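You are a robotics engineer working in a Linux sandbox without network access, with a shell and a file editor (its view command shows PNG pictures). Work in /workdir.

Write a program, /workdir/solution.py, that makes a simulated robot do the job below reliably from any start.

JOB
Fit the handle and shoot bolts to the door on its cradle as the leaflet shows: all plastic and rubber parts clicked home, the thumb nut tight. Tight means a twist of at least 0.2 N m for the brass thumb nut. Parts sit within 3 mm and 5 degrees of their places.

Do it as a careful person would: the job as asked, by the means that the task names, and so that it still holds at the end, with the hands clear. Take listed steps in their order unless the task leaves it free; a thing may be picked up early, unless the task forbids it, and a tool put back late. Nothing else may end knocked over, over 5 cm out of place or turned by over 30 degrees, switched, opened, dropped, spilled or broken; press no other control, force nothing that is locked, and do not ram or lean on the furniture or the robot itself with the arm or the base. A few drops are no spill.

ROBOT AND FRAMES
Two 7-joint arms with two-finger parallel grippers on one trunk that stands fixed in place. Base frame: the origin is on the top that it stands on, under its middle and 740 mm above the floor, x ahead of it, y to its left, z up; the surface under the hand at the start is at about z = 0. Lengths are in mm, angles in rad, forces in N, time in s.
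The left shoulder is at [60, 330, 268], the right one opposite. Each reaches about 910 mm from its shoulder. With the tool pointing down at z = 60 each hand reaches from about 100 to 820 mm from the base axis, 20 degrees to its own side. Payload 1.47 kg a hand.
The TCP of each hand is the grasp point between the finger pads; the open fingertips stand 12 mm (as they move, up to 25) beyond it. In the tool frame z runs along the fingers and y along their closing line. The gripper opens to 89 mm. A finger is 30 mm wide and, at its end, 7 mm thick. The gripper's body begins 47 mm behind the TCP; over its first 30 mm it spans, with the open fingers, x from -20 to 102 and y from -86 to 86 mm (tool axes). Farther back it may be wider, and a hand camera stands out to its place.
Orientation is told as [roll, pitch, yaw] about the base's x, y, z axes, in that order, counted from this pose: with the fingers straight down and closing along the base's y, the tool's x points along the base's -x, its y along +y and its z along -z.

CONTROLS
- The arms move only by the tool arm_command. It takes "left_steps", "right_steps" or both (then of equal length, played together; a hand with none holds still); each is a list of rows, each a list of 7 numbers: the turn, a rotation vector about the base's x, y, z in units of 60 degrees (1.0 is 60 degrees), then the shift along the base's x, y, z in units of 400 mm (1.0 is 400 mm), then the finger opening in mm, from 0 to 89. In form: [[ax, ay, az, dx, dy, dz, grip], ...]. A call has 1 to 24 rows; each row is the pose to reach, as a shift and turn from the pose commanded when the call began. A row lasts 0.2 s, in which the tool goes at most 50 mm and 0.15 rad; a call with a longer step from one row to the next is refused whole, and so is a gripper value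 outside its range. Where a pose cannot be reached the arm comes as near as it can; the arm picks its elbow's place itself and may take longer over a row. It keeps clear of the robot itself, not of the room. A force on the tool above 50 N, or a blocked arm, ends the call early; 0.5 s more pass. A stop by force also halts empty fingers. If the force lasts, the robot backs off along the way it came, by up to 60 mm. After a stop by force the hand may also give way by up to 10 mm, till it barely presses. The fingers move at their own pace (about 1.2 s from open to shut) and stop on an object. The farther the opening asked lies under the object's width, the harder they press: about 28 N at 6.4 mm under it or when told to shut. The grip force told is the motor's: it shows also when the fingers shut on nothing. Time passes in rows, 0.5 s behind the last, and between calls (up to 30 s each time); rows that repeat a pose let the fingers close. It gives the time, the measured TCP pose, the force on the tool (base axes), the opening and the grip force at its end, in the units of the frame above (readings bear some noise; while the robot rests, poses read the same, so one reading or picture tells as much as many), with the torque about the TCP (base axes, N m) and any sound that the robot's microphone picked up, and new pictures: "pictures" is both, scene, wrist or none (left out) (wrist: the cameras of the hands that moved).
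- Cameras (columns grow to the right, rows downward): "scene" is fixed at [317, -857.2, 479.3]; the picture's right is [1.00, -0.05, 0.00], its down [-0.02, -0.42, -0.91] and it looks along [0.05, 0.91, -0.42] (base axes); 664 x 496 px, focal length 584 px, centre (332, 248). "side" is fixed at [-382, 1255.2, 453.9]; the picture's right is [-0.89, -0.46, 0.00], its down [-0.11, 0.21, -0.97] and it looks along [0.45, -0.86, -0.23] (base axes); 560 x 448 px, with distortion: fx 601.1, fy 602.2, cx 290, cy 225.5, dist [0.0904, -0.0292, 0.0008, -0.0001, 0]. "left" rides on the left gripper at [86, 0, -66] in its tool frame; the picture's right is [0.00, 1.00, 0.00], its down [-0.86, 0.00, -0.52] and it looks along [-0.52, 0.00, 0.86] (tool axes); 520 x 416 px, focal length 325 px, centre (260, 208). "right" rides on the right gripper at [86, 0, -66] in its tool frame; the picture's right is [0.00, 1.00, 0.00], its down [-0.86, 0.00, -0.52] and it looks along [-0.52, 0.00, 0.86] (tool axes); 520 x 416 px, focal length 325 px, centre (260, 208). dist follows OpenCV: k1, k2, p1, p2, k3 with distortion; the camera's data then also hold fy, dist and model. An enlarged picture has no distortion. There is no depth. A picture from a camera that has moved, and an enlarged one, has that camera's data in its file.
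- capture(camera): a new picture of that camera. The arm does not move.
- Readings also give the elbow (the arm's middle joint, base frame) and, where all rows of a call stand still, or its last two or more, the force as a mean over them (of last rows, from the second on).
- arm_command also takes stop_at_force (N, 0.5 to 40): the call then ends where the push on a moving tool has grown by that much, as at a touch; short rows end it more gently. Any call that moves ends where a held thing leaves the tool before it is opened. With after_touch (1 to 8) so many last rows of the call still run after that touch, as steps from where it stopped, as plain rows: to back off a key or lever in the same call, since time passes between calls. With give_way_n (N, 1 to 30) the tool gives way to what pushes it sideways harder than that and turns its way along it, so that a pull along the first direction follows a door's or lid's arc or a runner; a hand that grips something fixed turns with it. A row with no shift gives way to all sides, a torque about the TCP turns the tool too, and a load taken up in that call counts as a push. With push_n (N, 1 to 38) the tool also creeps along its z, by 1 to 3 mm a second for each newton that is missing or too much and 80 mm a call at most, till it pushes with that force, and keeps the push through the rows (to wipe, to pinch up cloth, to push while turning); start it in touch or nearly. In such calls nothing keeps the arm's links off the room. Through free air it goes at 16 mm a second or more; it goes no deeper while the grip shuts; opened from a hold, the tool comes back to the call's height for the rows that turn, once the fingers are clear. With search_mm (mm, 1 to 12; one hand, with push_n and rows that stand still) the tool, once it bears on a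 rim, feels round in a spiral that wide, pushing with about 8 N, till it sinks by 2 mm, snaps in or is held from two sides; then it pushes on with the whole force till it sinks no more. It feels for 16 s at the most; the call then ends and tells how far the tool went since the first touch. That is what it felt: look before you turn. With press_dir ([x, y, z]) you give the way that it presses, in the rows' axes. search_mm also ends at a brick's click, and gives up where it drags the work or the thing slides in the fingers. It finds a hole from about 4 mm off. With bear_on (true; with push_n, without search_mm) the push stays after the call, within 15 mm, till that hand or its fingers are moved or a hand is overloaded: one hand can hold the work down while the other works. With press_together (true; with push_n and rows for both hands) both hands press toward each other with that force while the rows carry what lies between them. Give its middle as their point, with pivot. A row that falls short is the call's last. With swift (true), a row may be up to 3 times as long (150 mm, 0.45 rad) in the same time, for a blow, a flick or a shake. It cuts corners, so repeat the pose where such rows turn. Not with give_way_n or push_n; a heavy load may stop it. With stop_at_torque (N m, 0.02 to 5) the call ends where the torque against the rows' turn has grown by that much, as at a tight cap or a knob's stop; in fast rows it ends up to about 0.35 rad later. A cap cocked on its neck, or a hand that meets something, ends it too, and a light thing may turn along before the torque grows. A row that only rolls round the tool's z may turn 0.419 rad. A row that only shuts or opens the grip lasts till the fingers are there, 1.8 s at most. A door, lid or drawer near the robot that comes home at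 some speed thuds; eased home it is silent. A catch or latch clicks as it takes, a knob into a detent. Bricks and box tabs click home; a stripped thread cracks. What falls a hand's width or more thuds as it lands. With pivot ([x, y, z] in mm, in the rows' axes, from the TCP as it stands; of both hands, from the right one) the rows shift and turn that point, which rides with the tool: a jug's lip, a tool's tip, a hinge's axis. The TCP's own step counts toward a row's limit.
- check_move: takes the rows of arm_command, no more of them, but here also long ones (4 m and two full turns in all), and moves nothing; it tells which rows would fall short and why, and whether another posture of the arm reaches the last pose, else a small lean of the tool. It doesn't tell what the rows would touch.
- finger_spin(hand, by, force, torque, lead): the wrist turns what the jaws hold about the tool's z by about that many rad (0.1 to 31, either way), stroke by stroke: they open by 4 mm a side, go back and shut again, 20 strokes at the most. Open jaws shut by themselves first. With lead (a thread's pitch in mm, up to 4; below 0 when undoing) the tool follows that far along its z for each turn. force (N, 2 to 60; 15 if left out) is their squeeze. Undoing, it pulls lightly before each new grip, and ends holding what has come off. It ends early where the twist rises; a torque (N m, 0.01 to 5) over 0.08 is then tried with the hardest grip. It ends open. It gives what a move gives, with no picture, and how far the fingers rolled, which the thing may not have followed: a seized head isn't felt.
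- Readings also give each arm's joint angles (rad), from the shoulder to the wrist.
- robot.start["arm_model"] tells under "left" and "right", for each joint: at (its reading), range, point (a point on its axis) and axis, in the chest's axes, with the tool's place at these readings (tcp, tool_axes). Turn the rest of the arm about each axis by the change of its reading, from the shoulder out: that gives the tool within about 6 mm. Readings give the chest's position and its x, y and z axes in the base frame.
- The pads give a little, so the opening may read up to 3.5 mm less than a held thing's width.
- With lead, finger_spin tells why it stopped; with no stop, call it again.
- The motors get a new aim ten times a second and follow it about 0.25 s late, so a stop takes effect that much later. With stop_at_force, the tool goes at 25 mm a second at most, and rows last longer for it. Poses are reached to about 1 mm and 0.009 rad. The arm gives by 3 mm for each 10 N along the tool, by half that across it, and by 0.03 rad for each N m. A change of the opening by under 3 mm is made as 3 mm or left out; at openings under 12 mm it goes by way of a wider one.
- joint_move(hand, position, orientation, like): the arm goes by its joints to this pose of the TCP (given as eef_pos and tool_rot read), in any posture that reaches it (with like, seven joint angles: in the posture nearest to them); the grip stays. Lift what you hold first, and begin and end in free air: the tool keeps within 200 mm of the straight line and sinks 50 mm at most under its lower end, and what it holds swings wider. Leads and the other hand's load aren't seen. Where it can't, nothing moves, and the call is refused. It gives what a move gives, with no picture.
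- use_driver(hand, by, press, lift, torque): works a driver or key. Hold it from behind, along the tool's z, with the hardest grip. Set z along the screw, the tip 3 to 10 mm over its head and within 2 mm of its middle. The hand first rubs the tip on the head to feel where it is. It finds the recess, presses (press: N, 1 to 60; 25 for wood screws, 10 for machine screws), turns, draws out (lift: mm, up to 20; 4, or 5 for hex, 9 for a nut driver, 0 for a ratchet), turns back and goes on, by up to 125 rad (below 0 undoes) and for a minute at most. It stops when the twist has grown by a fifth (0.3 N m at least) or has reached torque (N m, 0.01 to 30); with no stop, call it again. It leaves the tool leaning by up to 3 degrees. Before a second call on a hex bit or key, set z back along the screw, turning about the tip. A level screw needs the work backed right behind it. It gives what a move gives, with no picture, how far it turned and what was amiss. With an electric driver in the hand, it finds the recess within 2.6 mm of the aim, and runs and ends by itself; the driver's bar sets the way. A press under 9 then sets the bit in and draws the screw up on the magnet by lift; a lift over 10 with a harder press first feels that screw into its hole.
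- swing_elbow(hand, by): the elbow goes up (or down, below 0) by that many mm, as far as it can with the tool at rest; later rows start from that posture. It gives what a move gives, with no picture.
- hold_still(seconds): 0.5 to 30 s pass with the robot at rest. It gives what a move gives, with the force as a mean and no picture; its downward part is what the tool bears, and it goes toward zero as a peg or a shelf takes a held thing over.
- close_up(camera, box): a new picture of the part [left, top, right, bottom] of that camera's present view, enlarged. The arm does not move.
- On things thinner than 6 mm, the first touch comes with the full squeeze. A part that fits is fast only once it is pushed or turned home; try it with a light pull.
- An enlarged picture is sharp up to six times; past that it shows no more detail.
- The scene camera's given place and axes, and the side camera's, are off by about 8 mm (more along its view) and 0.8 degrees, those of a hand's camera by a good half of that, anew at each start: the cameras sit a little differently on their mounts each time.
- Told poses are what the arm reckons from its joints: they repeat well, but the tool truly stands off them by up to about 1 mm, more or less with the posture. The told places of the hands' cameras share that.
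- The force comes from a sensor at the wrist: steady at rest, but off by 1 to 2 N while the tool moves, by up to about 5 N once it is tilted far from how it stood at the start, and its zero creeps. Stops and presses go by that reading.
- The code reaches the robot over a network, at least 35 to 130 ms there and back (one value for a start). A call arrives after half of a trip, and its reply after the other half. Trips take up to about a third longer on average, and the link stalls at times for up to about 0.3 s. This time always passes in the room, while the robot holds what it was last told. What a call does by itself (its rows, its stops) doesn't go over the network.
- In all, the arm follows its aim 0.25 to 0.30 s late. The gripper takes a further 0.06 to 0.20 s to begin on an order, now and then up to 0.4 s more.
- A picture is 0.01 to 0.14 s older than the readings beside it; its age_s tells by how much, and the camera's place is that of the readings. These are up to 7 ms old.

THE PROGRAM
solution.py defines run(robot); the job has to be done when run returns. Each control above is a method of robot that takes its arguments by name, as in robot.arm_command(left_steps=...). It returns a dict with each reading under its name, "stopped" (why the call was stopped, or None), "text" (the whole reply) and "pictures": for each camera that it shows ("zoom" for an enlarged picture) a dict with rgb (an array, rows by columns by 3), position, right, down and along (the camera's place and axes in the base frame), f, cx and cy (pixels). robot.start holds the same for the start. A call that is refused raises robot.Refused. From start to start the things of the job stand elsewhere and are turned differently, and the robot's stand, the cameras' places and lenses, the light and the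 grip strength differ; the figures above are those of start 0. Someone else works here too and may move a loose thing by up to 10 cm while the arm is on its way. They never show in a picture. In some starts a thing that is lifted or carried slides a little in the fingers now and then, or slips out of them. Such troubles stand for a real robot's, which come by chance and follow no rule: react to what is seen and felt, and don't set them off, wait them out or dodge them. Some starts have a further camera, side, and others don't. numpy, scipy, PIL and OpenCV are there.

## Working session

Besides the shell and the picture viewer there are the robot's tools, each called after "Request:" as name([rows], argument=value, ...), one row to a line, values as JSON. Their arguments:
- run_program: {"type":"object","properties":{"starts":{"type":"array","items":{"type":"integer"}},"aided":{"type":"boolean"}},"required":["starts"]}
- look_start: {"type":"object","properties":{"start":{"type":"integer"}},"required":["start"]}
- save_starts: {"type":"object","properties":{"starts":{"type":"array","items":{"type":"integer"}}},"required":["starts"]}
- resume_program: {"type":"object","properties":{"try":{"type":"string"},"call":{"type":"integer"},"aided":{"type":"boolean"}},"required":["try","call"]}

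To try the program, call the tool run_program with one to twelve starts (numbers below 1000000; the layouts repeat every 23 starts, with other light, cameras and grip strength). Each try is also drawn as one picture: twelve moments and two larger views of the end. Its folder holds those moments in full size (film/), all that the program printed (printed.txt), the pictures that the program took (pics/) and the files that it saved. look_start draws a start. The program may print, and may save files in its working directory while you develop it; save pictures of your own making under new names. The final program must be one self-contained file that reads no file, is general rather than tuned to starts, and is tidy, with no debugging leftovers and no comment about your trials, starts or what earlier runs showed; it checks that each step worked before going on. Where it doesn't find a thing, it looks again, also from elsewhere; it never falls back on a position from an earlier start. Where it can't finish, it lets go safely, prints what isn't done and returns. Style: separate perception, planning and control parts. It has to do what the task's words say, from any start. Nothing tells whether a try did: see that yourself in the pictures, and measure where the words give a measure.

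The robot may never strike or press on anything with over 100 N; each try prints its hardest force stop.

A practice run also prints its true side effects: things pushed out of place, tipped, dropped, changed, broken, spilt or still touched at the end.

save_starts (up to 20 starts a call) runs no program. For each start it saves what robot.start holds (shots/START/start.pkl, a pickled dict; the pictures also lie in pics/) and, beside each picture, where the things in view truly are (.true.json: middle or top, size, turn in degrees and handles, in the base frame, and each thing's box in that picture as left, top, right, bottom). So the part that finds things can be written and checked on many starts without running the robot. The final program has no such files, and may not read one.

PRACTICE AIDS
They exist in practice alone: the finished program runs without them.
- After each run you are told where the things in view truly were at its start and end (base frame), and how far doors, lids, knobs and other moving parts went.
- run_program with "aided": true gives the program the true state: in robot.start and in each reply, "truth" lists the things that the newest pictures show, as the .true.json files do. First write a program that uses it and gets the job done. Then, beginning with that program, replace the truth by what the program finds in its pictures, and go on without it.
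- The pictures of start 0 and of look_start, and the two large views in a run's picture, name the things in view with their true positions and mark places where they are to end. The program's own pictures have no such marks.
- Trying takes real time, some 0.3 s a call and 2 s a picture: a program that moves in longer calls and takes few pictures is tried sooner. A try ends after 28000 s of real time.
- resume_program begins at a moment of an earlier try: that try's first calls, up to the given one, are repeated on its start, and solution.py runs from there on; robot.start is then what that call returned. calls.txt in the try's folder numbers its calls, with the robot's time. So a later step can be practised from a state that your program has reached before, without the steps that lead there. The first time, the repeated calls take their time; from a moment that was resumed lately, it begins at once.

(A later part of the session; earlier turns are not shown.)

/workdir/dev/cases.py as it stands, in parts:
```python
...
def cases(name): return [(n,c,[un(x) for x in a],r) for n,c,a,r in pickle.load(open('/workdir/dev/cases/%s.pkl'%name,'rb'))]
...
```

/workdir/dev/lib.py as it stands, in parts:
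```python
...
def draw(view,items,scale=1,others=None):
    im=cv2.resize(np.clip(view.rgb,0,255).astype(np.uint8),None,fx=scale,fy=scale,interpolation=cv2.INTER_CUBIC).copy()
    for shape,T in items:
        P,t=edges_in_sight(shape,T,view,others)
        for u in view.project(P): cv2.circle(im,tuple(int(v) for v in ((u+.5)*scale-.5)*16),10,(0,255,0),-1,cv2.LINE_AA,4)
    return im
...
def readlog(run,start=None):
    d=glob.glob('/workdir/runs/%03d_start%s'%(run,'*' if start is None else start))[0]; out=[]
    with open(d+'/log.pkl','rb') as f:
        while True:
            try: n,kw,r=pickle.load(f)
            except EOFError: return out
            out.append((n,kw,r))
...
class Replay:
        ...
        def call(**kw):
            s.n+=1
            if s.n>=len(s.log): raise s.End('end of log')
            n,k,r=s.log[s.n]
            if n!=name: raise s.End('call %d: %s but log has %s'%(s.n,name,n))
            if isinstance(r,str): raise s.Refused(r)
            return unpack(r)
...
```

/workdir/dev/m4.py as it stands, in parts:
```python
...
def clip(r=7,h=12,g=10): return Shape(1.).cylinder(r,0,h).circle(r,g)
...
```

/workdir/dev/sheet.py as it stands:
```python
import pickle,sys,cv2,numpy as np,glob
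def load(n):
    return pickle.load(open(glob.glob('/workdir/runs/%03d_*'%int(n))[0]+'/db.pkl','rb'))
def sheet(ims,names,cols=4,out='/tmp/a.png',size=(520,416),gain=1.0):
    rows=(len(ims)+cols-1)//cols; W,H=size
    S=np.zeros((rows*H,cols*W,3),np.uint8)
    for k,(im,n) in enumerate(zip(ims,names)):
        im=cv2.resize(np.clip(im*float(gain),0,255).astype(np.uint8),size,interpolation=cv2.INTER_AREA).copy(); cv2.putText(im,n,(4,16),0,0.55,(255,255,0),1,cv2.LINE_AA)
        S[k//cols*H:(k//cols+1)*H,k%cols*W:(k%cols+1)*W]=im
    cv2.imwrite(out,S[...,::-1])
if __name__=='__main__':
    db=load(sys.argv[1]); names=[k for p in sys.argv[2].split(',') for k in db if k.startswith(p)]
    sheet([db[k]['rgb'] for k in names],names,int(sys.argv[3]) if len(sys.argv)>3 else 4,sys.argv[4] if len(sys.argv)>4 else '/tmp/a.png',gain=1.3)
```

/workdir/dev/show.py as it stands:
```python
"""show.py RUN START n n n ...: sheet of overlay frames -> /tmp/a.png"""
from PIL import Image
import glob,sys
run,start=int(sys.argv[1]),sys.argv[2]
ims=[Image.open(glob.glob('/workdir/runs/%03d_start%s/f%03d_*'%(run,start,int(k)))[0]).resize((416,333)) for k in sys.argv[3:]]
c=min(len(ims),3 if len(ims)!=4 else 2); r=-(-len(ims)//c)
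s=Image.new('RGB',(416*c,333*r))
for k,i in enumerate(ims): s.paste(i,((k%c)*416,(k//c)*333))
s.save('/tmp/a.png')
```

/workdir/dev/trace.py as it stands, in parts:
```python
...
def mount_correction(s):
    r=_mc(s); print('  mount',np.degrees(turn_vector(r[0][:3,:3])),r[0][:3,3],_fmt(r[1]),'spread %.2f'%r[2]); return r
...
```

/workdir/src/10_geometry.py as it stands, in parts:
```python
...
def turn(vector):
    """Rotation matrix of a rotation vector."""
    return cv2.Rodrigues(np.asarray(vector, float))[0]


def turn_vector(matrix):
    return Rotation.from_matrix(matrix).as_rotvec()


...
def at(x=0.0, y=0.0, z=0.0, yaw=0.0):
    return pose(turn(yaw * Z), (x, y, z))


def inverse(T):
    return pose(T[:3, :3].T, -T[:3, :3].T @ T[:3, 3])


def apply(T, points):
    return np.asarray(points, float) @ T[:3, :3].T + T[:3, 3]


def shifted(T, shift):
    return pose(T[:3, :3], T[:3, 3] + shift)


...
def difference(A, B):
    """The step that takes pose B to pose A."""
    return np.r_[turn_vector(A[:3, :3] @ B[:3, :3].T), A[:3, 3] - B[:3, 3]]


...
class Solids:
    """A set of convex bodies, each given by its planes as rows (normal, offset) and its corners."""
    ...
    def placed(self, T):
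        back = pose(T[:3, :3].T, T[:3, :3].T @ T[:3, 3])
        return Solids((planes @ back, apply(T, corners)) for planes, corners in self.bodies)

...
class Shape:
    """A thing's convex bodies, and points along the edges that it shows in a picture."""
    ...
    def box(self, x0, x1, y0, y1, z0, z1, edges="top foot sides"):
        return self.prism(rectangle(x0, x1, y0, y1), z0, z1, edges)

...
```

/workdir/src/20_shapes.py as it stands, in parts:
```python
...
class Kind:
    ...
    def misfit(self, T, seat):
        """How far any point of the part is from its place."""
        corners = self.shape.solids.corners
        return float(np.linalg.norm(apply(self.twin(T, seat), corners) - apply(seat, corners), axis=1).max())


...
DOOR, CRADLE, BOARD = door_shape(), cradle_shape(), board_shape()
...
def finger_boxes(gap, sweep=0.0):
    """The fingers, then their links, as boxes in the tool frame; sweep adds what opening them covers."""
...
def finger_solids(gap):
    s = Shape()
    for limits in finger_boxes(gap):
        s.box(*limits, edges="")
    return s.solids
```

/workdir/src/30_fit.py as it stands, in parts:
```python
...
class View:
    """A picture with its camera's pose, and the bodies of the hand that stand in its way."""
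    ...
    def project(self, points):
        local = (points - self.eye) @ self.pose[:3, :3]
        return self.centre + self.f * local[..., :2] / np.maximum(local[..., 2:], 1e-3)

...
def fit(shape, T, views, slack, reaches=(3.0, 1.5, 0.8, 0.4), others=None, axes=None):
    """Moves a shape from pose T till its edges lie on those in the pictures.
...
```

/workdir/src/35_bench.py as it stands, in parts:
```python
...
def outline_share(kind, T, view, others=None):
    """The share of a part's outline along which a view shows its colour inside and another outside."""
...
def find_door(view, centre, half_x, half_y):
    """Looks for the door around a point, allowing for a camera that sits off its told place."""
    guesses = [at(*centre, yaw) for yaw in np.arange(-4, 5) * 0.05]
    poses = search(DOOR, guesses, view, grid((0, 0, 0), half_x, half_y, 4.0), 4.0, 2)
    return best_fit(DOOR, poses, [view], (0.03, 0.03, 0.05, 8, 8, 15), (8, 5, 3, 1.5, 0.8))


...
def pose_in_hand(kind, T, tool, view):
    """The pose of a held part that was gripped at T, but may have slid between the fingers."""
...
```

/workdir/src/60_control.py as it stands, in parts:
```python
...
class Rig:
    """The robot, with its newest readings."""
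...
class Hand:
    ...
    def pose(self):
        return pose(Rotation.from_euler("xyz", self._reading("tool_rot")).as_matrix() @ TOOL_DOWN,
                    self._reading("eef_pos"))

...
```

View /tmp/a.png

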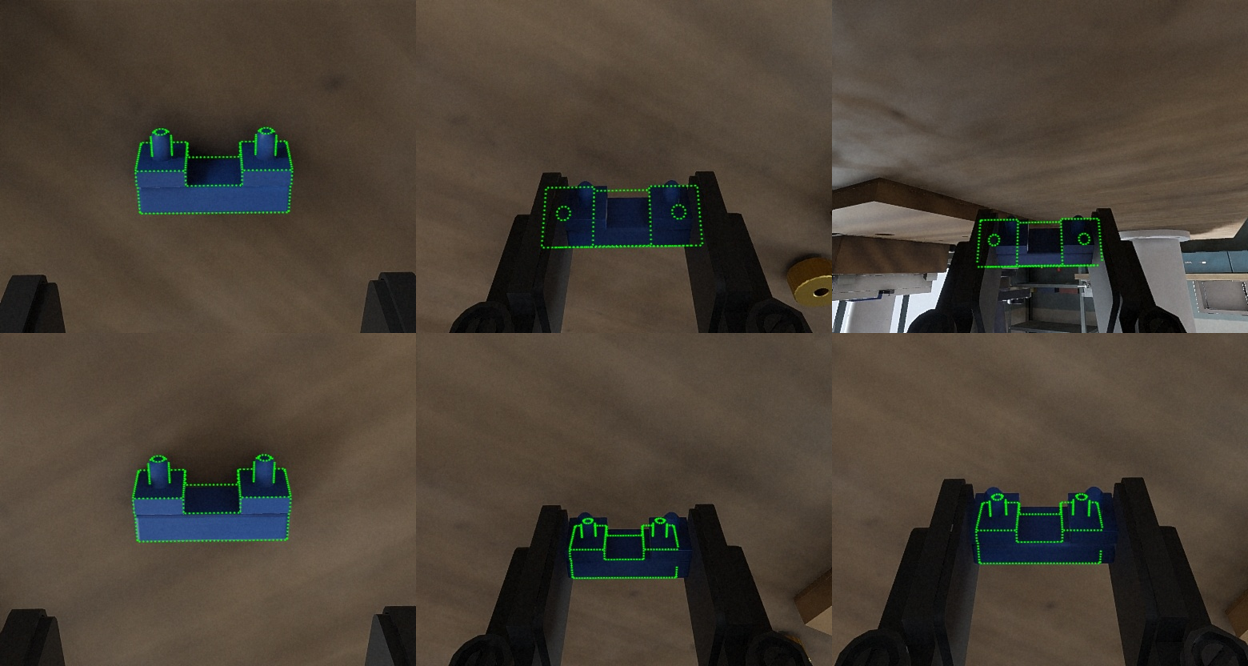

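```bash
cd /workdir && cat dev/dump.py dev/cases.py dev/trace.py; ls dev/*.pkl /tmp/*.pkl 2>/dev/null
```

```text
"""dump.py RUN START: replays a run with its own solution.py; saves the inputs of the pose functions to /workdir/dev/cases/"""
import sys,os,pickle,contextlib,io
from lib import readlog,Replay,glob
run,st=int(sys.argv[1]),int(sys.argv[2])
src=open('/workdir/runs/%03d_start%d/solution.py'%(run,st)).read(); G={}
exec(src[:src.index('VERBOSE=True')],G); out=[]; rp=Replay(readlog(run,st))
def pack(a):
    if isinstance(a,G['View']): return ('view',a.camera,a.told,a.pose,a.f,a.centre,a.rgb,a.blockers.bodies)
    if isinstance(a,G['Solids']): return ('solids',a.bodies)
    if isinstance(a,G['Kind']): return ('kind',a.name)
    if isinstance(a,list): return [pack(x) for x in a]
    return a
for n in('pose_from_one','pose_from_two','pose_in_hand'):
    def g(*a,f=G[n],n=n):
        r=f(*a); out.append((n,rp.n,[pack(x) for x in a],tuple(r))); return r
    G[n]=g
try:
    with contextlib.redirect_stdout(io.StringIO()): G['run'](rp)
except rp.End as e: print(e)
os.makedirs('cases',exist_ok=True); pickle.dump(out,open('cases/%d_%d.pkl'%(run,st),'wb')); print(len(out),rp.n)
"""cases.py NAME... : reruns dumped pose calls with the present source; prints those that change"""
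from lib import *
def un(a):
    if isinstance(a,list): return [un(x) for x in a]
    if isinstance(a,tuple):
        if a[0]=='kind': return next(k for k in KINDS if k.name==a[1])
        if a[0]=='solids': return Solids(a[1])
        v=View.__new__(View); _,v.camera,v.told,v.pose,v.f,v.centre,v.rgb,b=a; v.size=np.array(v.rgb.shape[1::-1]); v.blockers=Solids(b); v._blurred={}; v._fields={}; return v
    return a
def d(k,f): return '%s y%.0f t%.0f s%.2f n%d'%(apply(f[0],k.middle).round(1).tolist(),np.degrees(yaw_of(f[0])),np.degrees(angle(f[0][:3,2],Z)),f[1],f[2])
def cases(name): return [(n,c,[un(x) for x in a],r) for n,c,a,r in pickle.load(open('/workdir/dev/cases/%s.pkl'%name,'rb'))]
if __name__=='__main__':
  for name in sys.argv[1:]:
    for n,c,a,r in cases(name):
        f=globals()[n](*a); k=a[0]
        if k.misfit(f.pose,r[0])>1.5: print(name,c,n[5:],k.name,d(k,r),'->',d(k,f))
VERBOSE=True
def _fmt(v):
    if isinstance(v,Fit): return 'Fit(%s s%.2f n%d)'%(_fmt(v.pose),v.score,v.seen)
    if isinstance(v,Grip): return 'Grip(%s %s w%.0f/%.0f room%.1f hold%s -> %s)'%(v.hand.name[0],_fmt(v.tool),v.width,v.opening,v.room,apply(inverse(v.part)@v.tool,fingertip(v.width)*Z).round(1).tolist(),_fmt(v.part))
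    if isinstance(v,np.ndarray) and v.shape==(4,4): return '[%.1f %.1f %.1f y%.1f t%.1f]'%(*v[:3,3],np.degrees(yaw_of(v)),np.degrees(angle(v[:3,2],Z)))
    if isinstance(v,np.ndarray): return str(v.round(1).tolist())
    if isinstance(v,Thing): return '%s@%s'%(v.kind.name if v.kind else 'thing',_fmt(v.pose))
    if isinstance(v,(Kind,Hand)): return v.name
    if isinstance(v,float): return '%.2f'%v
    if isinstance(v,Berth): return 'B'+_fmt(v.pose)
    if isinstance(v,(tuple,list)): return '('+' '.join(_fmt(x) for x in v[:4])+')'
    if isinstance(v,(View,Solids,Shape,Planner,dict)): return '.'
    return str(v)
_depth=[0]; _pics=[0]
def _draw(view,shape,T,others,tag):
    im=np.clip(view.rgb,0,255).astype(np.uint8).copy()
    P,t=edges_in_sight(shape,T,view,others)
    for u in view.project(P): cv2.circle(im,tuple(int(v) for v in u*16),10,(0,255,0),-1,cv2.LINE_AA,4)
    _pics[0]+=1; name='f%03d_%s'%(_pics[0],tag); cv2.imwrite(name+'.jpg',im[...,::-1]); return name
def _wrapf(name,getargs):
    f=globals()[name]
    def g(*a,**k):
        _depth[0]+=1
        try: r=f(*a,**k)
        finally: _depth[0]-=1
        if _depth[0]==0 or name=='fit' and _depth[0]==100:
            shape,T,views,others=getargs(*a,**k); tag=''
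            if isinstance(r,Fit):
                tag=' '.join(_draw(v,shape,r.pose,others,name) for v in views[:2])
                kinds=[q for q in KINDS if q.shape is shape]
                if kinds: tag+=' share '+_fmt([outline_share(kinds[0],r.pose,v,others) for v in views[:2]])+' misfit %.1f'%kinds[0].misfit(r.pose,T)
            print('  >',name,_fmt(T),'=',_fmt(r),tag)
        return r
    globals()[name]=g
_wrapf('fit',lambda shape,T,views,slack,reaches=None,others=None,axes=None:(shape,T,views,others))
_wrapf('best_fit',lambda shape,poses,views,slack,reaches,others=None:(shape,poses[0] if poses else np.eye(4),views,others))
_wrapf('pose_from_one',lambda kind,hint,view,others:(kind.shape,hint,[view],others))
_wrapf('pose_from_two',lambda kind,hints,views,others:(kind.shape,hints[0],views,others))
_wrapf('pose_in_hand',lambda kind,T,tool,view:(kind.shape,T,[view],None))
_wrapf('find_door',lambda view,c,a,b:(DOOR,at(*c),[view],None))
def _wrapm(cls,name,quiet=False,after=None):
    f=getattr(cls,name)
    def g(self,*a,**k):
        t=_tm.process_time()
        if not quiet: print('==',name,*map(_fmt,a))
        _depth[0]+=quiet
        try: r=f(self,*a,**k)
        finally: _depth[0]-=quiet
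        if r is not None and not quiet or name in('journey','placement','touch','shove'): print('  <',name,_fmt(r),'%.1fs'%(_tm.process_time()-t))
        if after: after(self,_tm.process_time()-t)
        return r
    setattr(cls,name,g)
def _show(b,t): print('  scan %.1fs:'%t,'; '.join('%s%s %.2f %s t%.0f'%('' if p in b.loose() else '?',p.kind.name,p.score,p.middle.round().astype(int).tolist(),np.degrees(angle(p.pose[:3,2],Z))) for p in b.things if p.kind and p.loose))
_wrapm(Bench,'scan',True,_show)
for _n in('journey','placement','touch','shove'): _wrapm(Planner,_n,True)
for _n in('calibrate','inspect','pick','place','recover','make_room','shove','lower'): _wrapm(Worker,_n)
for _n in('fit_part','seat_under','press','tighten','try_twist','carry_door','clear_cradle'): _wrapm(Fitter,_n)
_mc=mount_correction
def mount_correction(s):
    r=_mc(s); print('  mount',np.degrees(turn_vector(r[0][:3,:3])),r[0][:3,3],_fmt(r[1]),'spread %.2f'%r[2]); return r
_sas=seat_as_seen
def seat_as_seen(seat,*a):
    r=_sas(seat,*a); print('  seat shift',(r-seat)[:3,3]); return r
/tmp/bench1.pkl
/tmp/bench16.pkl
/tmp/bench6.pkl
/tmp/bench7.pkl
/tmp/sv1.pkl
/tmp/sv16.pkl
/tmp/sv6.pkl
/tmp/sv7.pkl
dev/corr0.pkl
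```

```bash
cd /workdir/dev && ls cases; time python dump.py 25 0; cat > /tmp/ih.py <<'E'
import sys; sys.path.insert(0,'/workdir/dev')
from cases import *
import glob,os
for name in sorted(os.listdir('/workdir/dev/cases')):
    name=name[:-4]
    for n,c,a,r in cases(name):
        if n!='pose_in_hand': continue
        kind,T,tool,view=a; axes=tool[:3,:3]
        firm=fit(kind.shape,T,[view],(0.015,0.03,0.015,1,0.6,0.4),(2,1,.5),axes=axes)
        f=pose_in_hand(*a)
        def dd(f):
            D=difference(f.pose,T); m=apply(inverse(tool),apply(f.pose,kind.middle))-apply(inverse(tool),apply(T,kind.middle))
            return 's%.2f n%d sh%.2f d%s a%.0f'%(f.score,f.seen,outline_share(kind,f.pose,view),m.round(1).tolist(),np.degrees(D[:3]@axes[:,1]))
        if kind.misfit(f.pose,T)>2 or firm.score<.55: print(name,c,kind.name[-6:],'| firm',dd(firm),'| now',dd(f))
E
python /tmp/ih.py
```

```text
21_0.pkl
21_4.pkl
93 936
21_0 90 handle | firm s0.41 n292 sh0.62 d[-0.9, -0.2, 0.1] a1 | now s0.63 n292 sh0.60 d[-5.8, -0.2, 7.8] a0
21_0 212 t bolt | firm s0.61 n142 sh0.93 d[-0.4, -0.7, 2.2] a1 | now s0.74 n144 sh0.95 d[-1.7, -0.7, 3.9] a1
21_0 236 t bolt | firm s0.74 n135 sh0.97 d[0.3, -0.2, 1.6] a1 | now s0.74 n135 sh0.97 d[0.3, -0.2, 1.6] a1
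21_0 240 t bolt | firm s0.75 n135 sh0.95 d[0.1, -0.0, 1.1] a1 | now s0.75 n135 sh0.95 d[0.1, -0.0, 1.1] a1
21_0 260 t bolt | firm s0.65 n144 sh0.97 d[-0.0, -0.7, 1.8] a1 | now s0.77 n145 sh0.98 d[0.3, -0.8, 3.1] a1
21_0 284 t bolt | firm s0.68 n139 sh0.96 d[0.2, -0.1, 2.7] a2 | now s0.80 n141 sh0.98 d[0.2, -0.1, 4.9] a1
21_0 493  guide | firm s0.41 n139 sh0.71 d[-1.5, -0.1, -0.3] a1 | now s0.72 n162 sh1.00 d[-3.6, -0.3, 0.7] a-4
21_0 582  guide | firm s0.38 n205 sh0.45 d[-1.1, -0.1, -0.2] a1 | now s0.75 n200 sh1.00 d[-1.5, -0.1, -1.3] a-2
21_0 676 washer | firm s0.55 n145 sh0.74 d[-1.0, -0.8, -0.2] a0 | now s0.72 n140 sh0.72 d[-2.3, -1.2, 0.9] a-1
21_0 678 washer | firm s0.38 n149 sh0.97 d[-0.3, 0.6, -0.0] a0 | now s0.75 n135 sh0.98 d[-0.4, 1.4, 0.2] a1
21_0 804 buffer | firm s0.49 n188 sh0.96 d[-0.6, 0.8, -0.1] a-0 | now s0.58 n185 sh1.00 d[-1.4, 1.0, 0.6] a-0
21_4 283 t bolt | firm s0.59 n88 sh0.79 d[-0.1, 0.4, -0.3] a-0 | now s0.73 n85 sh0.90 d[-1.1, 0.4, -2.1] a-1
25_0 221 t bolt | firm s0.60 n132 sh0.95 d[-0.5, 0.2, 2.2] a1 | now s0.72 n132 sh1.00 d[-2.5, 0.2, 4.7] a0
25_0 248 t bolt | firm s0.66 n132 sh0.98 d[0.1, 0.1, 2.4] a1 | now s0.66 n132 sh0.98 d[0.1, 0.1, 2.4] a1
25_0 314 t bolt | firm s0.55 n140 sh0.82 d[0.0, -0.1, 2.3] a1 | now s0.63 n143 sh0.85 d[-0.4, -0.2, 4.3] a1
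25_0 342 t bolt | firm s0.56 n134 sh0.90 d[-0.5, -0.4, 2.0] a1 | now s0.68 n148 sh0.96 d[-1.8, -0.5, 3.6] a1
25_0 390 clip | firm s0.35 n74 sh0.72 d[-0.2, 0.5, -0.1] a-0 | now s0.77 n103 sh0.94 d[-0.8, 1.6, 0.7] a-0
25_0 417 clip | firm s0.45 n73 sh0.94 d[-0.6, 0.4, -0.1] a-0 | now s0.71 n103 sh0.82 d[-2.1, 1.1, 1.1] a-1
25_0 534  guide | firm s0.53 n130 sh0.97 d[-0.8, -0.1, -0.1] a1 | now s0.83 n156 sh1.00 d[-4.5, -0.2, 3.4] a-4
25_0 590  guide | firm s0.32 n239 sh0.59 d[0.5, 0.1, 0.1] a0 | now s0.47 n194 sh0.57 d[15.1, -0.0, -16.7] a37
25_0 594  guide | firm s0.40 n192 sh0.55 d[-0.9, 0.1, -0.1] a-0 | now s0.40 n192 sh0.55 d[-0.9, 0.1, -0.1] a-0
25_0 617  guide | firm s0.35 n232 sh0.57 d[0.9, -0.0, 0.2] a0 | now s0.36 n277 sh0.79 d[-15.0, 0.1, 13.2] a-9
25_0 620  guide | firm s0.32 n276 sh0.68 d[-0.1, 0.0, -0.0] a-0 | now s0.32 n276 sh0.68 d[-0.1, 0.0, -0.0] a-0
25_0 783 washer | firm s0.53 n145 sh0.76 d[-0.3, -0.5, -0.0] a0 | now s0.68 n142 sh0.70 d[-1.8, -0.8, 1.6] a-1
25_0 870 buffer | firm s0.46 n172 sh1.00 d[-0.2, 0.7, -0.1] a0 | now s0.46 n172 sh1.00 d[-0.2, 0.7, -0.1] a0
25_0 914 buffer | firm s0.52 n168 sh0.98 d[0.4, 0.9, 0.0] a0 | now s0.60 n164 sh0.93 d[0.6, 1.2, -0.1] a1
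real	2m56.361s
user	3m55.280s
sys	0m1.344s
```

```bash
cd /workdir/dev && cat > /tmp/ih2.py <<'E'
import sys; sys.path.insert(0,'/workdir/dev')
from cases import *
ims=[]
for n,c,a,r in cases('25_0'):
    if n!='pose_in_hand' or c not in (590,617): continue
    kind,T,tool,view=a; axes=tool[:3,:3]; pads = at(*apply(tool, (0, 0, 18))); fs=[]
    for ang in np.arange(-4,5)*.12:
        for dx in (-6,-3,0,3,6):
            for dz in (-6,-3,0,3,6):
                g=shifted(pads @ pose(turn(ang * axes[:, 1])) @ inverse(pads) @ T,axes@(dx,0,dz))
                fs.append(fit(kind.shape, g, [view], (0.02, 0.1, 0.02, 3, 0.6, 3), (2,1,.5), axes=axes))
    fs.sort(key=lambda f:-f.score)
    for f in fs[:4]:
        D=difference(f.pose,T); m=apply(inverse(tool),apply(f.pose,kind.middle))-apply(inverse(tool),apply(T,kind.middle))
        print(c,'s%.2f n%d sh%.2f d%s a%.0f'%(f.score,f.seen,outline_share(kind,f.pose,view),m.round(1).tolist(),np.degrees(D[:3]@axes[:,1])))
    view.rgb=np.clip(view.rgb*2.5,0,255).astype(np.uint8)
    for P in (T,fs[0].pose):
        im=draw(view,[(kind.shape,P)],2); u=(view.project(apply(T,kind.middle))*2).astype(int); ims.append(im[u[1]-130:u[1]+130,u[0]-250:u[0]+250])
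cv2.imwrite('/tmp/a.png',np.vstack([np.hstack(ims[:2]),np.hstack(ims[2:])])[...,::-1])
E
python /tmp/ih2.py
```

```text
590 s0.51 n166 sh0.83 d[2.7, 0.0, -7.1] a37
590 s0.51 n166 sh0.84 d[3.2, 0.0, -7.6] a37
590 s0.46 n166 sh0.91 d[-5.0, 0.0, -1.2] a37
590 s0.45 n166 sh0.90 d[-1.7, 0.1, -3.8] a37
617 s0.51 n166 sh0.83 d[3.7, 0.1, -7.6] a37
617 s0.51 n166 sh0.84 d[3.1, 0.1, -7.2] a37
617 s0.47 n166 sh0.89 d[-5.0, -0.1, -0.9] a37
617 s0.45 n166 sh0.86 d[-1.6, -0.0, -3.5] a37
```

View /tmp/a.png

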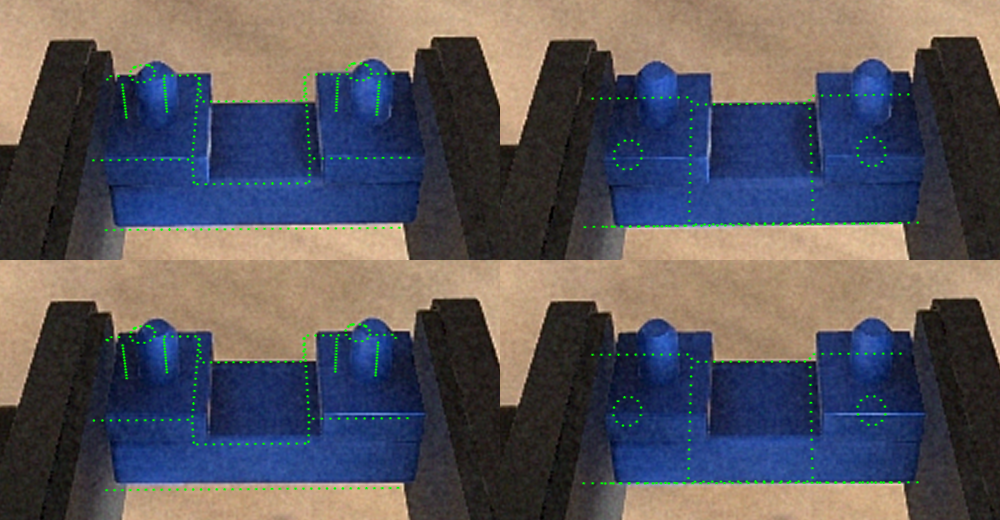

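```bash
cd /workdir/dev && sed -n 150,267p ../src/10_geometry.py | grep -n "def \|\"\"\"" ; sed -n 40,100p lib.py | grep -n "def \|class " ; grep -n "def survey" -A25 lib.py; grep -n "class Replay" -A22 lib.py
```

```text
4:    def hide(self, points, eye, margin=0.0):
5:        """Which points cannot be seen from the eye; the margin swells the bodies."""
11:    def first_hit(self, points, eye):
12:        """What the eye meets first on its way to each point."""
20:    """A thing's convex bodies, and points along the edges that it shows in a picture."""
22:    def __init__(self, spacing=2.0):
28:    def _add(self, points, tangents):
33:    def _body(self, sides, foot, z0, top, z1):
37:    def _fractions(self, length):
41:    def line(self, a, b):
46:    def outline(self, polygon, z):
51:    def circle(self, r, z, x=0.0, y=0.0):
56:    def prism(self, polygon, z0, z1, edges="top foot sides"):
57:        """A convex polygon, anticlockwise, raised from z0 to z1."""
71:    def box(self, x0, x1, y0, y1, z0, z1, edges="top foot sides"):
74:    def cone(self, r0, z0, r1, z1, x=0.0, y=0.0, edges="top foot sides", facets=20):
91:    def cylinder(self, r, z0, z1, x=0.0, y=0.0, edges="top foot sides", facets=20):
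94:    def join(self, other, T):
95:        """Adds a shape without round walls at pose T."""
99:    def edges(self, eye):
100:        """Edge points and tangents, with the contours of round walls as seen from the eye."""
114:def rectangle(x0, x1, y0, y1):
23:def views(db,prefix,corr=None):
30:def readlog(run,start=None):
37:def unpack(r):
39:class Replay:
40:    class Refused(Exception): pass
41:    class End(BaseException): pass
42:    def __init__(s,log): s.log=log; s.start=unpack(log[0][2]); s.n=0
43:    def __getattr__(s,name):
44:        def call(**kw):
52:def survey(run,start):
91:def survey(run,start):
92-    log=readlog(run,start); rp=Replay(log); rig=Rig(rp); out=[]
93-    while rp.n+1<len(log):
94-        n,kw,r=log[rp.n+1]
95-        if n=='close_up':
96-            h=rig.hands[kw['camera']=='right']; v=h.overview(); v.hand=h; out.append(v)
97-        else:
98-            try: rig.call(n)
99-            except rp.Refused: pass
100-    return rig,out
78:class Replay:
79-    class Refused(Exception): pass
80-    class End(BaseException): pass
81-    def __init__(s,log): s.log=log; s.start=unpack(log[0][2]); s.n=0
82-    def __getattr__(s,name):
83-        def call(**kw):
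84-            s.n+=1
85-            if s.n>=len(s.log): raise s.End('end of log')
86-            n,k,r=s.log[s.n]
87-            if n!=name: raise s.End('call %d: %s but log has %s'%(s.n,name,n))
88-            if isinstance(r,str): raise s.Refused(r)
89-            return unpack(r)
90-        return call
91-def survey(run,start):
92-    log=readlog(run,start); rp=Replay(log); rig=Rig(rp); out=[]
93-    while rp.n+1<len(log):
94-        n,kw,r=log[rp.n+1]
95-        if n=='close_up':
96-            h=rig.hands[kw['camera']=='right']; v=h.overview(); v.hand=h; out.append(v)
97-        else:
98-            try: rig.call(n)
99-            except rp.Refused: pass
100-    return rig,out
```

```bash
cd /workdir/dev && cat > /tmp/fc.py <<'E'
import sys; sys.path.insert(0,'/workdir/dev')
from lib import *
def finger_shape(gap):
    s=Shape(1.0)
    for k,limits in enumerate(finger_boxes(gap)): s.box(*limits,edges="top sides" if 2<=k<6 else "")
    return s
ims=[]
for run,st in ((25,0),(25,4),(21,4),(20,1)):
    log=readlog(run,st); rp=Replay(log); rig=Rig(rp); per={}
    while rp.n+1<min(len(log),75):
        n,kw,r=log[rp.n+1]
        if n=='close_up':
            h=rig.hands[kw['camera']=='right']; pic=rp.close_up()['pictures']['zoom']
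            if h.gap<2 and kw['box'][2]-kw['box'][0]>300:
                v=View(pic,h.name); per.setdefault(h.name,[]).append((v,h.pose,h.gap))
        else:
            try: rig.call(n)
            except rp.Refused: pass
    for name,vs in per.items():
        S=[]
        for v,T,g in vs:
            v.blockers=finger_solids(g).placed(T); f=find_door(v,(445,{0:110,4:-357,1:-80}[st],0),130,130)
            if f.score>.38: S.append((v,f.pose))
        if len(S)<3: continue
        C,door,sp=mount_correction(S[:4]); print(run,st,name,np.degrees(turn_vector(C[:3,:3])),C[:3,3],'%.2f'%sp)
        for v,T,g in vs[:4]:
            v.pose=v.told@C; v.blockers=Solids(); F=finger_shape(g)
            f=fit(F,T,[v],(.001,.001,.001,3,3,.01),(4,2,1,.5),axes=T[:3,:3]); print('    ',(inverse(T)@f.pose)[:3,3],'%.2f'%f.score,f.seen)
        im=draw(v,[(F,f.pose)],3); u=(v.project(apply(T,(0,0,20)))*3).astype(int); ims.append(im[u[1]-60:u[1]+200,u[0]-130:u[0]+130])
cv2.imwrite('/tmp/a.png',np.vstack([np.hstack(ims[:4]),np.hstack(ims[-4:])])[...,::-1])
E
python /tmp/fc.py
```

```text
25 0 right [0.4  0.01 0.36] [ 0.74 -3.95  7.81] 1.43
     [ 0.71  0.25 -0.  ] 0.59 227
     [-0.11 -0.38 -0.  ] 0.49 223
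     [-0.26  1.01 -0.  ] 0.43 215
     [-0.13  0.47 -0.  ] 0.52 231
25 0 left [ 0.31 -0.02  0.09] [  2.     2.25 -10.96] 0.35
     [-1.37  0.02 -0.  ] 0.51 201
     [-1.15  0.19 -0.  ] 0.62 257
     [-0.43  0.82 -0.  ] 0.50 279
     [-1.82  0.65 -0.  ] 0.52 263Traceback (most recent call last):
  File "/tmp/fc.py", line 17, in <module>
    try: rig.call(n)
         ~~~~~~~~^^^
  File "/workdir/src/60_control.py", line 21, in call
    raise Trouble(f"{control} was refused: {refusal}") from None
lib.Trouble: joint_move was refused: it found no way there; nothing moved
```

View /tmp/a.png

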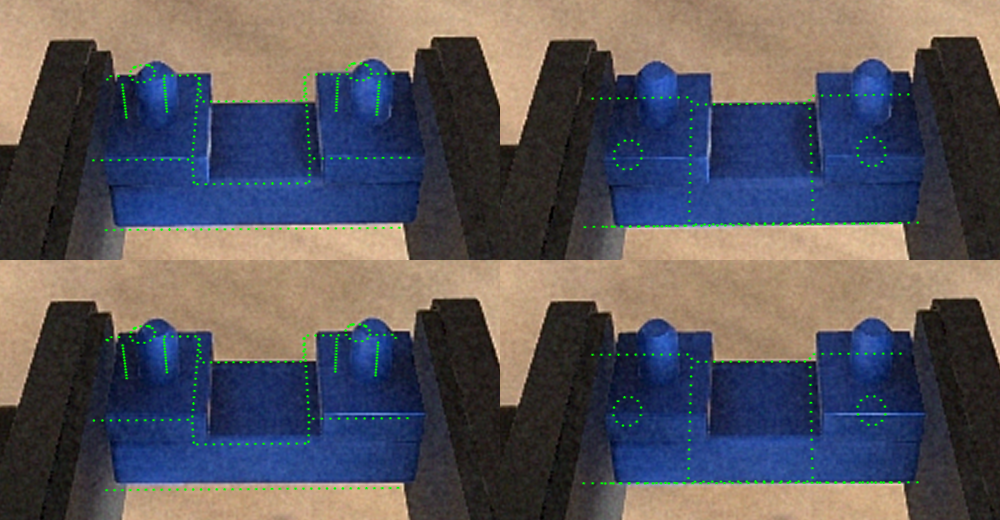

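```bash
cd /workdir/dev && cat > /tmp/fc.py <<'E'
import sys; sys.path.insert(0,'/workdir/dev')
from lib import *
c0=pickle.load(open('corr0.pkl','rb')); print({k:(np.degrees(turn_vector(v[:3,:3])),v[:3,3]) for k,v in c0.items()})
data={}
for run,st in ((25,0),(21,0),(20,0),(25,4),(21,4),(20,1)):
    log=readlog(run,st); rp=Replay(log); rig=Rig(rp); per={}
    while rp.n+1<min(len(log),85):
        n,kw,r=log[rp.n+1]
        if n=='close_up':
            h=rig.hands[kw['camera']=='right']; pic=rp.close_up()['pictures']['zoom']
            if h.gap<2 and kw['box'][2]-kw['box'][0]>300: per.setdefault(h.name,[]).append((pic,h.pose,h.gap))
        else:
            try: rig.call(n)
            except Trouble: pass
    for name,vs in per.items():
        S=[]
        for pic,T,g in vs:
            v=View(pic,name,None,finger_solids(g).placed(T)); f=find_door(v,(445,{0:110,4:-357,1:-80}[st],0),130,130)
            if f.score>.38: S.append((pic,T,g,f.pose,f.score))
        data[run,st,name]=S
pickle.dump(data,open('/tmp/cal.pkl','wb'))
E
python /tmp/fc.py; cat > /tmp/fd.py <<'E'
import sys; sys.path.insert(0,'/workdir/dev')
from lib import *
for key,D in pickle.load(open('/tmp/cal.pkl','rb')).items():
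    S=[(View(pic,key[2],None,finger_solids(g).placed(T)),P) for pic,T,g,P,s in D][:4]
    if len(S)<3: continue
    sc=[d[4] for d in D]
    for it in range(3):
        C,door,sp=mount_correction(S); print(key if it==0 else ' '*16,np.degrees(turn_vector(C[:3,:3])),C[:3,3],'%.2f'%sp,door[:2,3],np.array(sc))
        for v,_ in S: v.pose=v.told@C
        F=[fit(DOOR,door,[v],(.006,.006,.006,1.5,1.5,1.5),(2,1,.6)) for v,_ in S]; sc=[f.score for f in F]
        S=[(v,f.pose) for (v,_),f in zip(S,F)]
E
python /tmp/fd.py
```

```text
{'left': (array([0.18, 0.03, 0.1 ]), array([  2.03,   1.2 , -12.  ])), 'right': (array([0.27, 0.29, 0.3 ]), array([-1.02, -3.7 ,  7.65]))}
(25, 0, 'right') [0.4  0.01 0.36] [ 0.74 -3.95  7.81] 1.43 [444.25 109.82] [0.78 0.65 0.86 0.84]
                 [0.39 0.17 0.14] [-0.07 -4.09  8.04] 1.09 [444.12 110.04] [0.78 0.76 0.85 0.81]
                 [0.39 0.23 0.1 ] [-0.41 -4.15  8.14] 1.09 [444.07 110.06] [0.78 0.76 0.85 0.82]
(25, 0, 'left') [ 0.31 -0.02  0.09] [  2.     2.25 -10.96] 0.35 [445.06 108.94] [0.66 0.68 0.72 0.69]
                 [0.3  0.01 0.05] [  1.82   2.19 -11.04] 0.29 [445.09 108.96] [0.66 0.69 0.72 0.7 ]
                 [0.29 0.02 0.04] [  1.76   2.13 -11.07] 0.29 [445.09 108.96] [0.66 0.68 0.72 0.69]
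(21, 0, 'right') [ 0.41  0.46 -0.2 ] [-1.46 -3.76  7.29] 2.18 [444.58 110.45] [0.77 0.76 0.86 0.7  0.79 0.73 0.49 0.69]
                 [ 0.4   0.38 -0.04] [-1.37 -3.75  7.6 ] 0.49 [444.22 110.21] [0.77 0.75 0.85 0.78]
                 [0.39 0.34 0.04] [-1.22 -3.8   7.79] 0.42 [444.19 110.11] [0.77 0.76 0.85 0.79]
(21, 0, 'left') [ 0.19 -0.12  0.31] [  2.41   1.38 -10.15] 7.03 [444.78 108.94] [0.66 0.68 0.39 0.71 0.7  0.67 0.68 0.74]
                 [ 0.21 -0.07  0.26] [  2.21   1.68 -10.53] 0.48 [444.77 108.69] [0.65 0.68 0.65 0.7 ]
                 [ 0.22 -0.04  0.23] [  2.02   1.81 -10.7 ] 0.44 [444.82 108.67] [0.65 0.68 0.66 0.71]
(20, 0, 'right') [ 0.47  0.4  -0.45] [-2.02 -3.29  7.75] 8.11 [444.05 110.5 ] [0.79 0.76 0.86 0.46 0.76 0.8  0.84 0.78]
                 [ 0.46  0.28 -0.1 ] [-0.89 -3.3   8.04] 0.94 [444.16 110.05] [0.79 0.76 0.85 0.69]
                 [0.45 0.24 0.08] [-0.62 -3.39  8.18] 0.93 [444.24 109.93] [0.79 0.75 0.85 0.71]
(20, 0, 'left') [0.19 0.03 0.17] [  1.7    2.38 -10.04] 1.04 [445.89 109.02] [0.4  0.69 0.6  0.72 0.69 0.67 0.7  0.74]
                 [0.2  0.05 0.2 ] [  1.62   1.68 -10.68] 0.35 [445.08 108.94] [0.65 0.69 0.66 0.71]
                 [0.22 0.06 0.2 ] [  1.62   1.67 -10.86] 0.33 [444.9  108.92] [0.66 0.69 0.66 0.72]
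(25, 4, 'right') [ 0.82  0.09 -0.32] [-1.65  0.2   6.66] 5.91 [ 442.41 -356.48] [0.67 0.64 0.61 0.46]
                 [ 0.82  0.1  -0.26] [-1.9   0.25  7.18] 0.62 [ 442.43 -356.22] [0.65 0.59 0.61 0.61]
                 [ 0.83  0.13 -0.22] [-2.08  0.17  7.7 ] 0.59 [ 442.42 -356.1 ] [0.67 0.62 0.6  0.62]
(25, 4, 'left') [-0.12  0.36  0.  ] [ 3.89 -1.1  -2.3 ] 0.29 [ 441.77 -357.7 ] [0.78 0.82 0.6 ]
                 [-0.13  0.38  0.01] [ 3.79 -1.11 -2.32] 0.16 [ 441.77 -357.66] [0.79 0.82 0.64]
                 [-0.13  0.39  0.01] [ 3.73 -1.11 -2.31] 0.14 [ 441.77 -357.65] [0.79 0.82 0.63]
(21, 4, 'right') [ 0.68  0.05 -0.04] [-2.06 -0.88  8.5 ] 0.92 [ 442.29 -356.16] [0.68 0.65 0.58 0.67]
                 [ 0.68  0.03 -0.02] [-2.12 -0.88  8.64] 0.58 [ 442.09 -356.2 ] [0.68 0.63 0.62 0.65]
                 [ 0.68  0.01 -0.  ] [-2.1  -0.9   8.75] 0.62 [ 442.   -356.23] [0.68 0.63 0.61 0.65]
(21, 4, 'left') [-0.1   0.32  0.02] [ 4.41 -1.04 -2.28] 0.33 [ 441.73 -357.82] [0.78 0.84 0.59 0.72]
                 [-0.1   0.31  0.05] [ 4.45 -1.1  -2.29] 0.12 [ 441.67 -357.88] [0.78 0.81 0.65 0.73]
                 [-0.11  0.3   0.08] [ 4.47 -1.13 -2.3 ] 0.12 [ 441.63 -357.91] [0.78 0.81 0.65 0.73]
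(20, 1, 'right') [0.26 0.06 0.1 ] [1.99 0.42 0.07] 0.49 [ 442.07 -166.02] [0.74 0.79 0.79 0.81]
                 [0.23 0.07 0.09] [1.97 0.26 0.05] 0.50 [ 442.08 -166.  ] [0.74 0.79 0.79 0.81]
                 [0.21 0.07 0.09] [1.96 0.15 0.05] 0.49 [ 442.08 -166.  ] [0.74 0.79 0.79 0.81]
(20, 1, 'left') [ 0.39 -0.11 -0.19] [7.73 6.6  4.49] 0.87 [ 441.77 -163.87] [0.66 0.67 0.63 0.63]
                 [ 0.34 -0.15 -0.07] [8.06 6.33 4.47] 0.32 [ 441.63 -163.95] [0.66 0.66 0.68 0.67]
                 [ 0.31 -0.16 -0.02] [8.13 6.13 4.47] 0.30 [ 441.55 -163.99] [0.66 0.66 0.69 0.67]
```

```bash
cd /workdir && grep -o "washer [0-9.]* \[50[0-9], 11[0-9].\{0,10\}" runs/025_start0/out.txt | head -3; python dev/show.py 25 0 22 23 24
```

```text
washer 0.79 [506, 112, 3] t0
```

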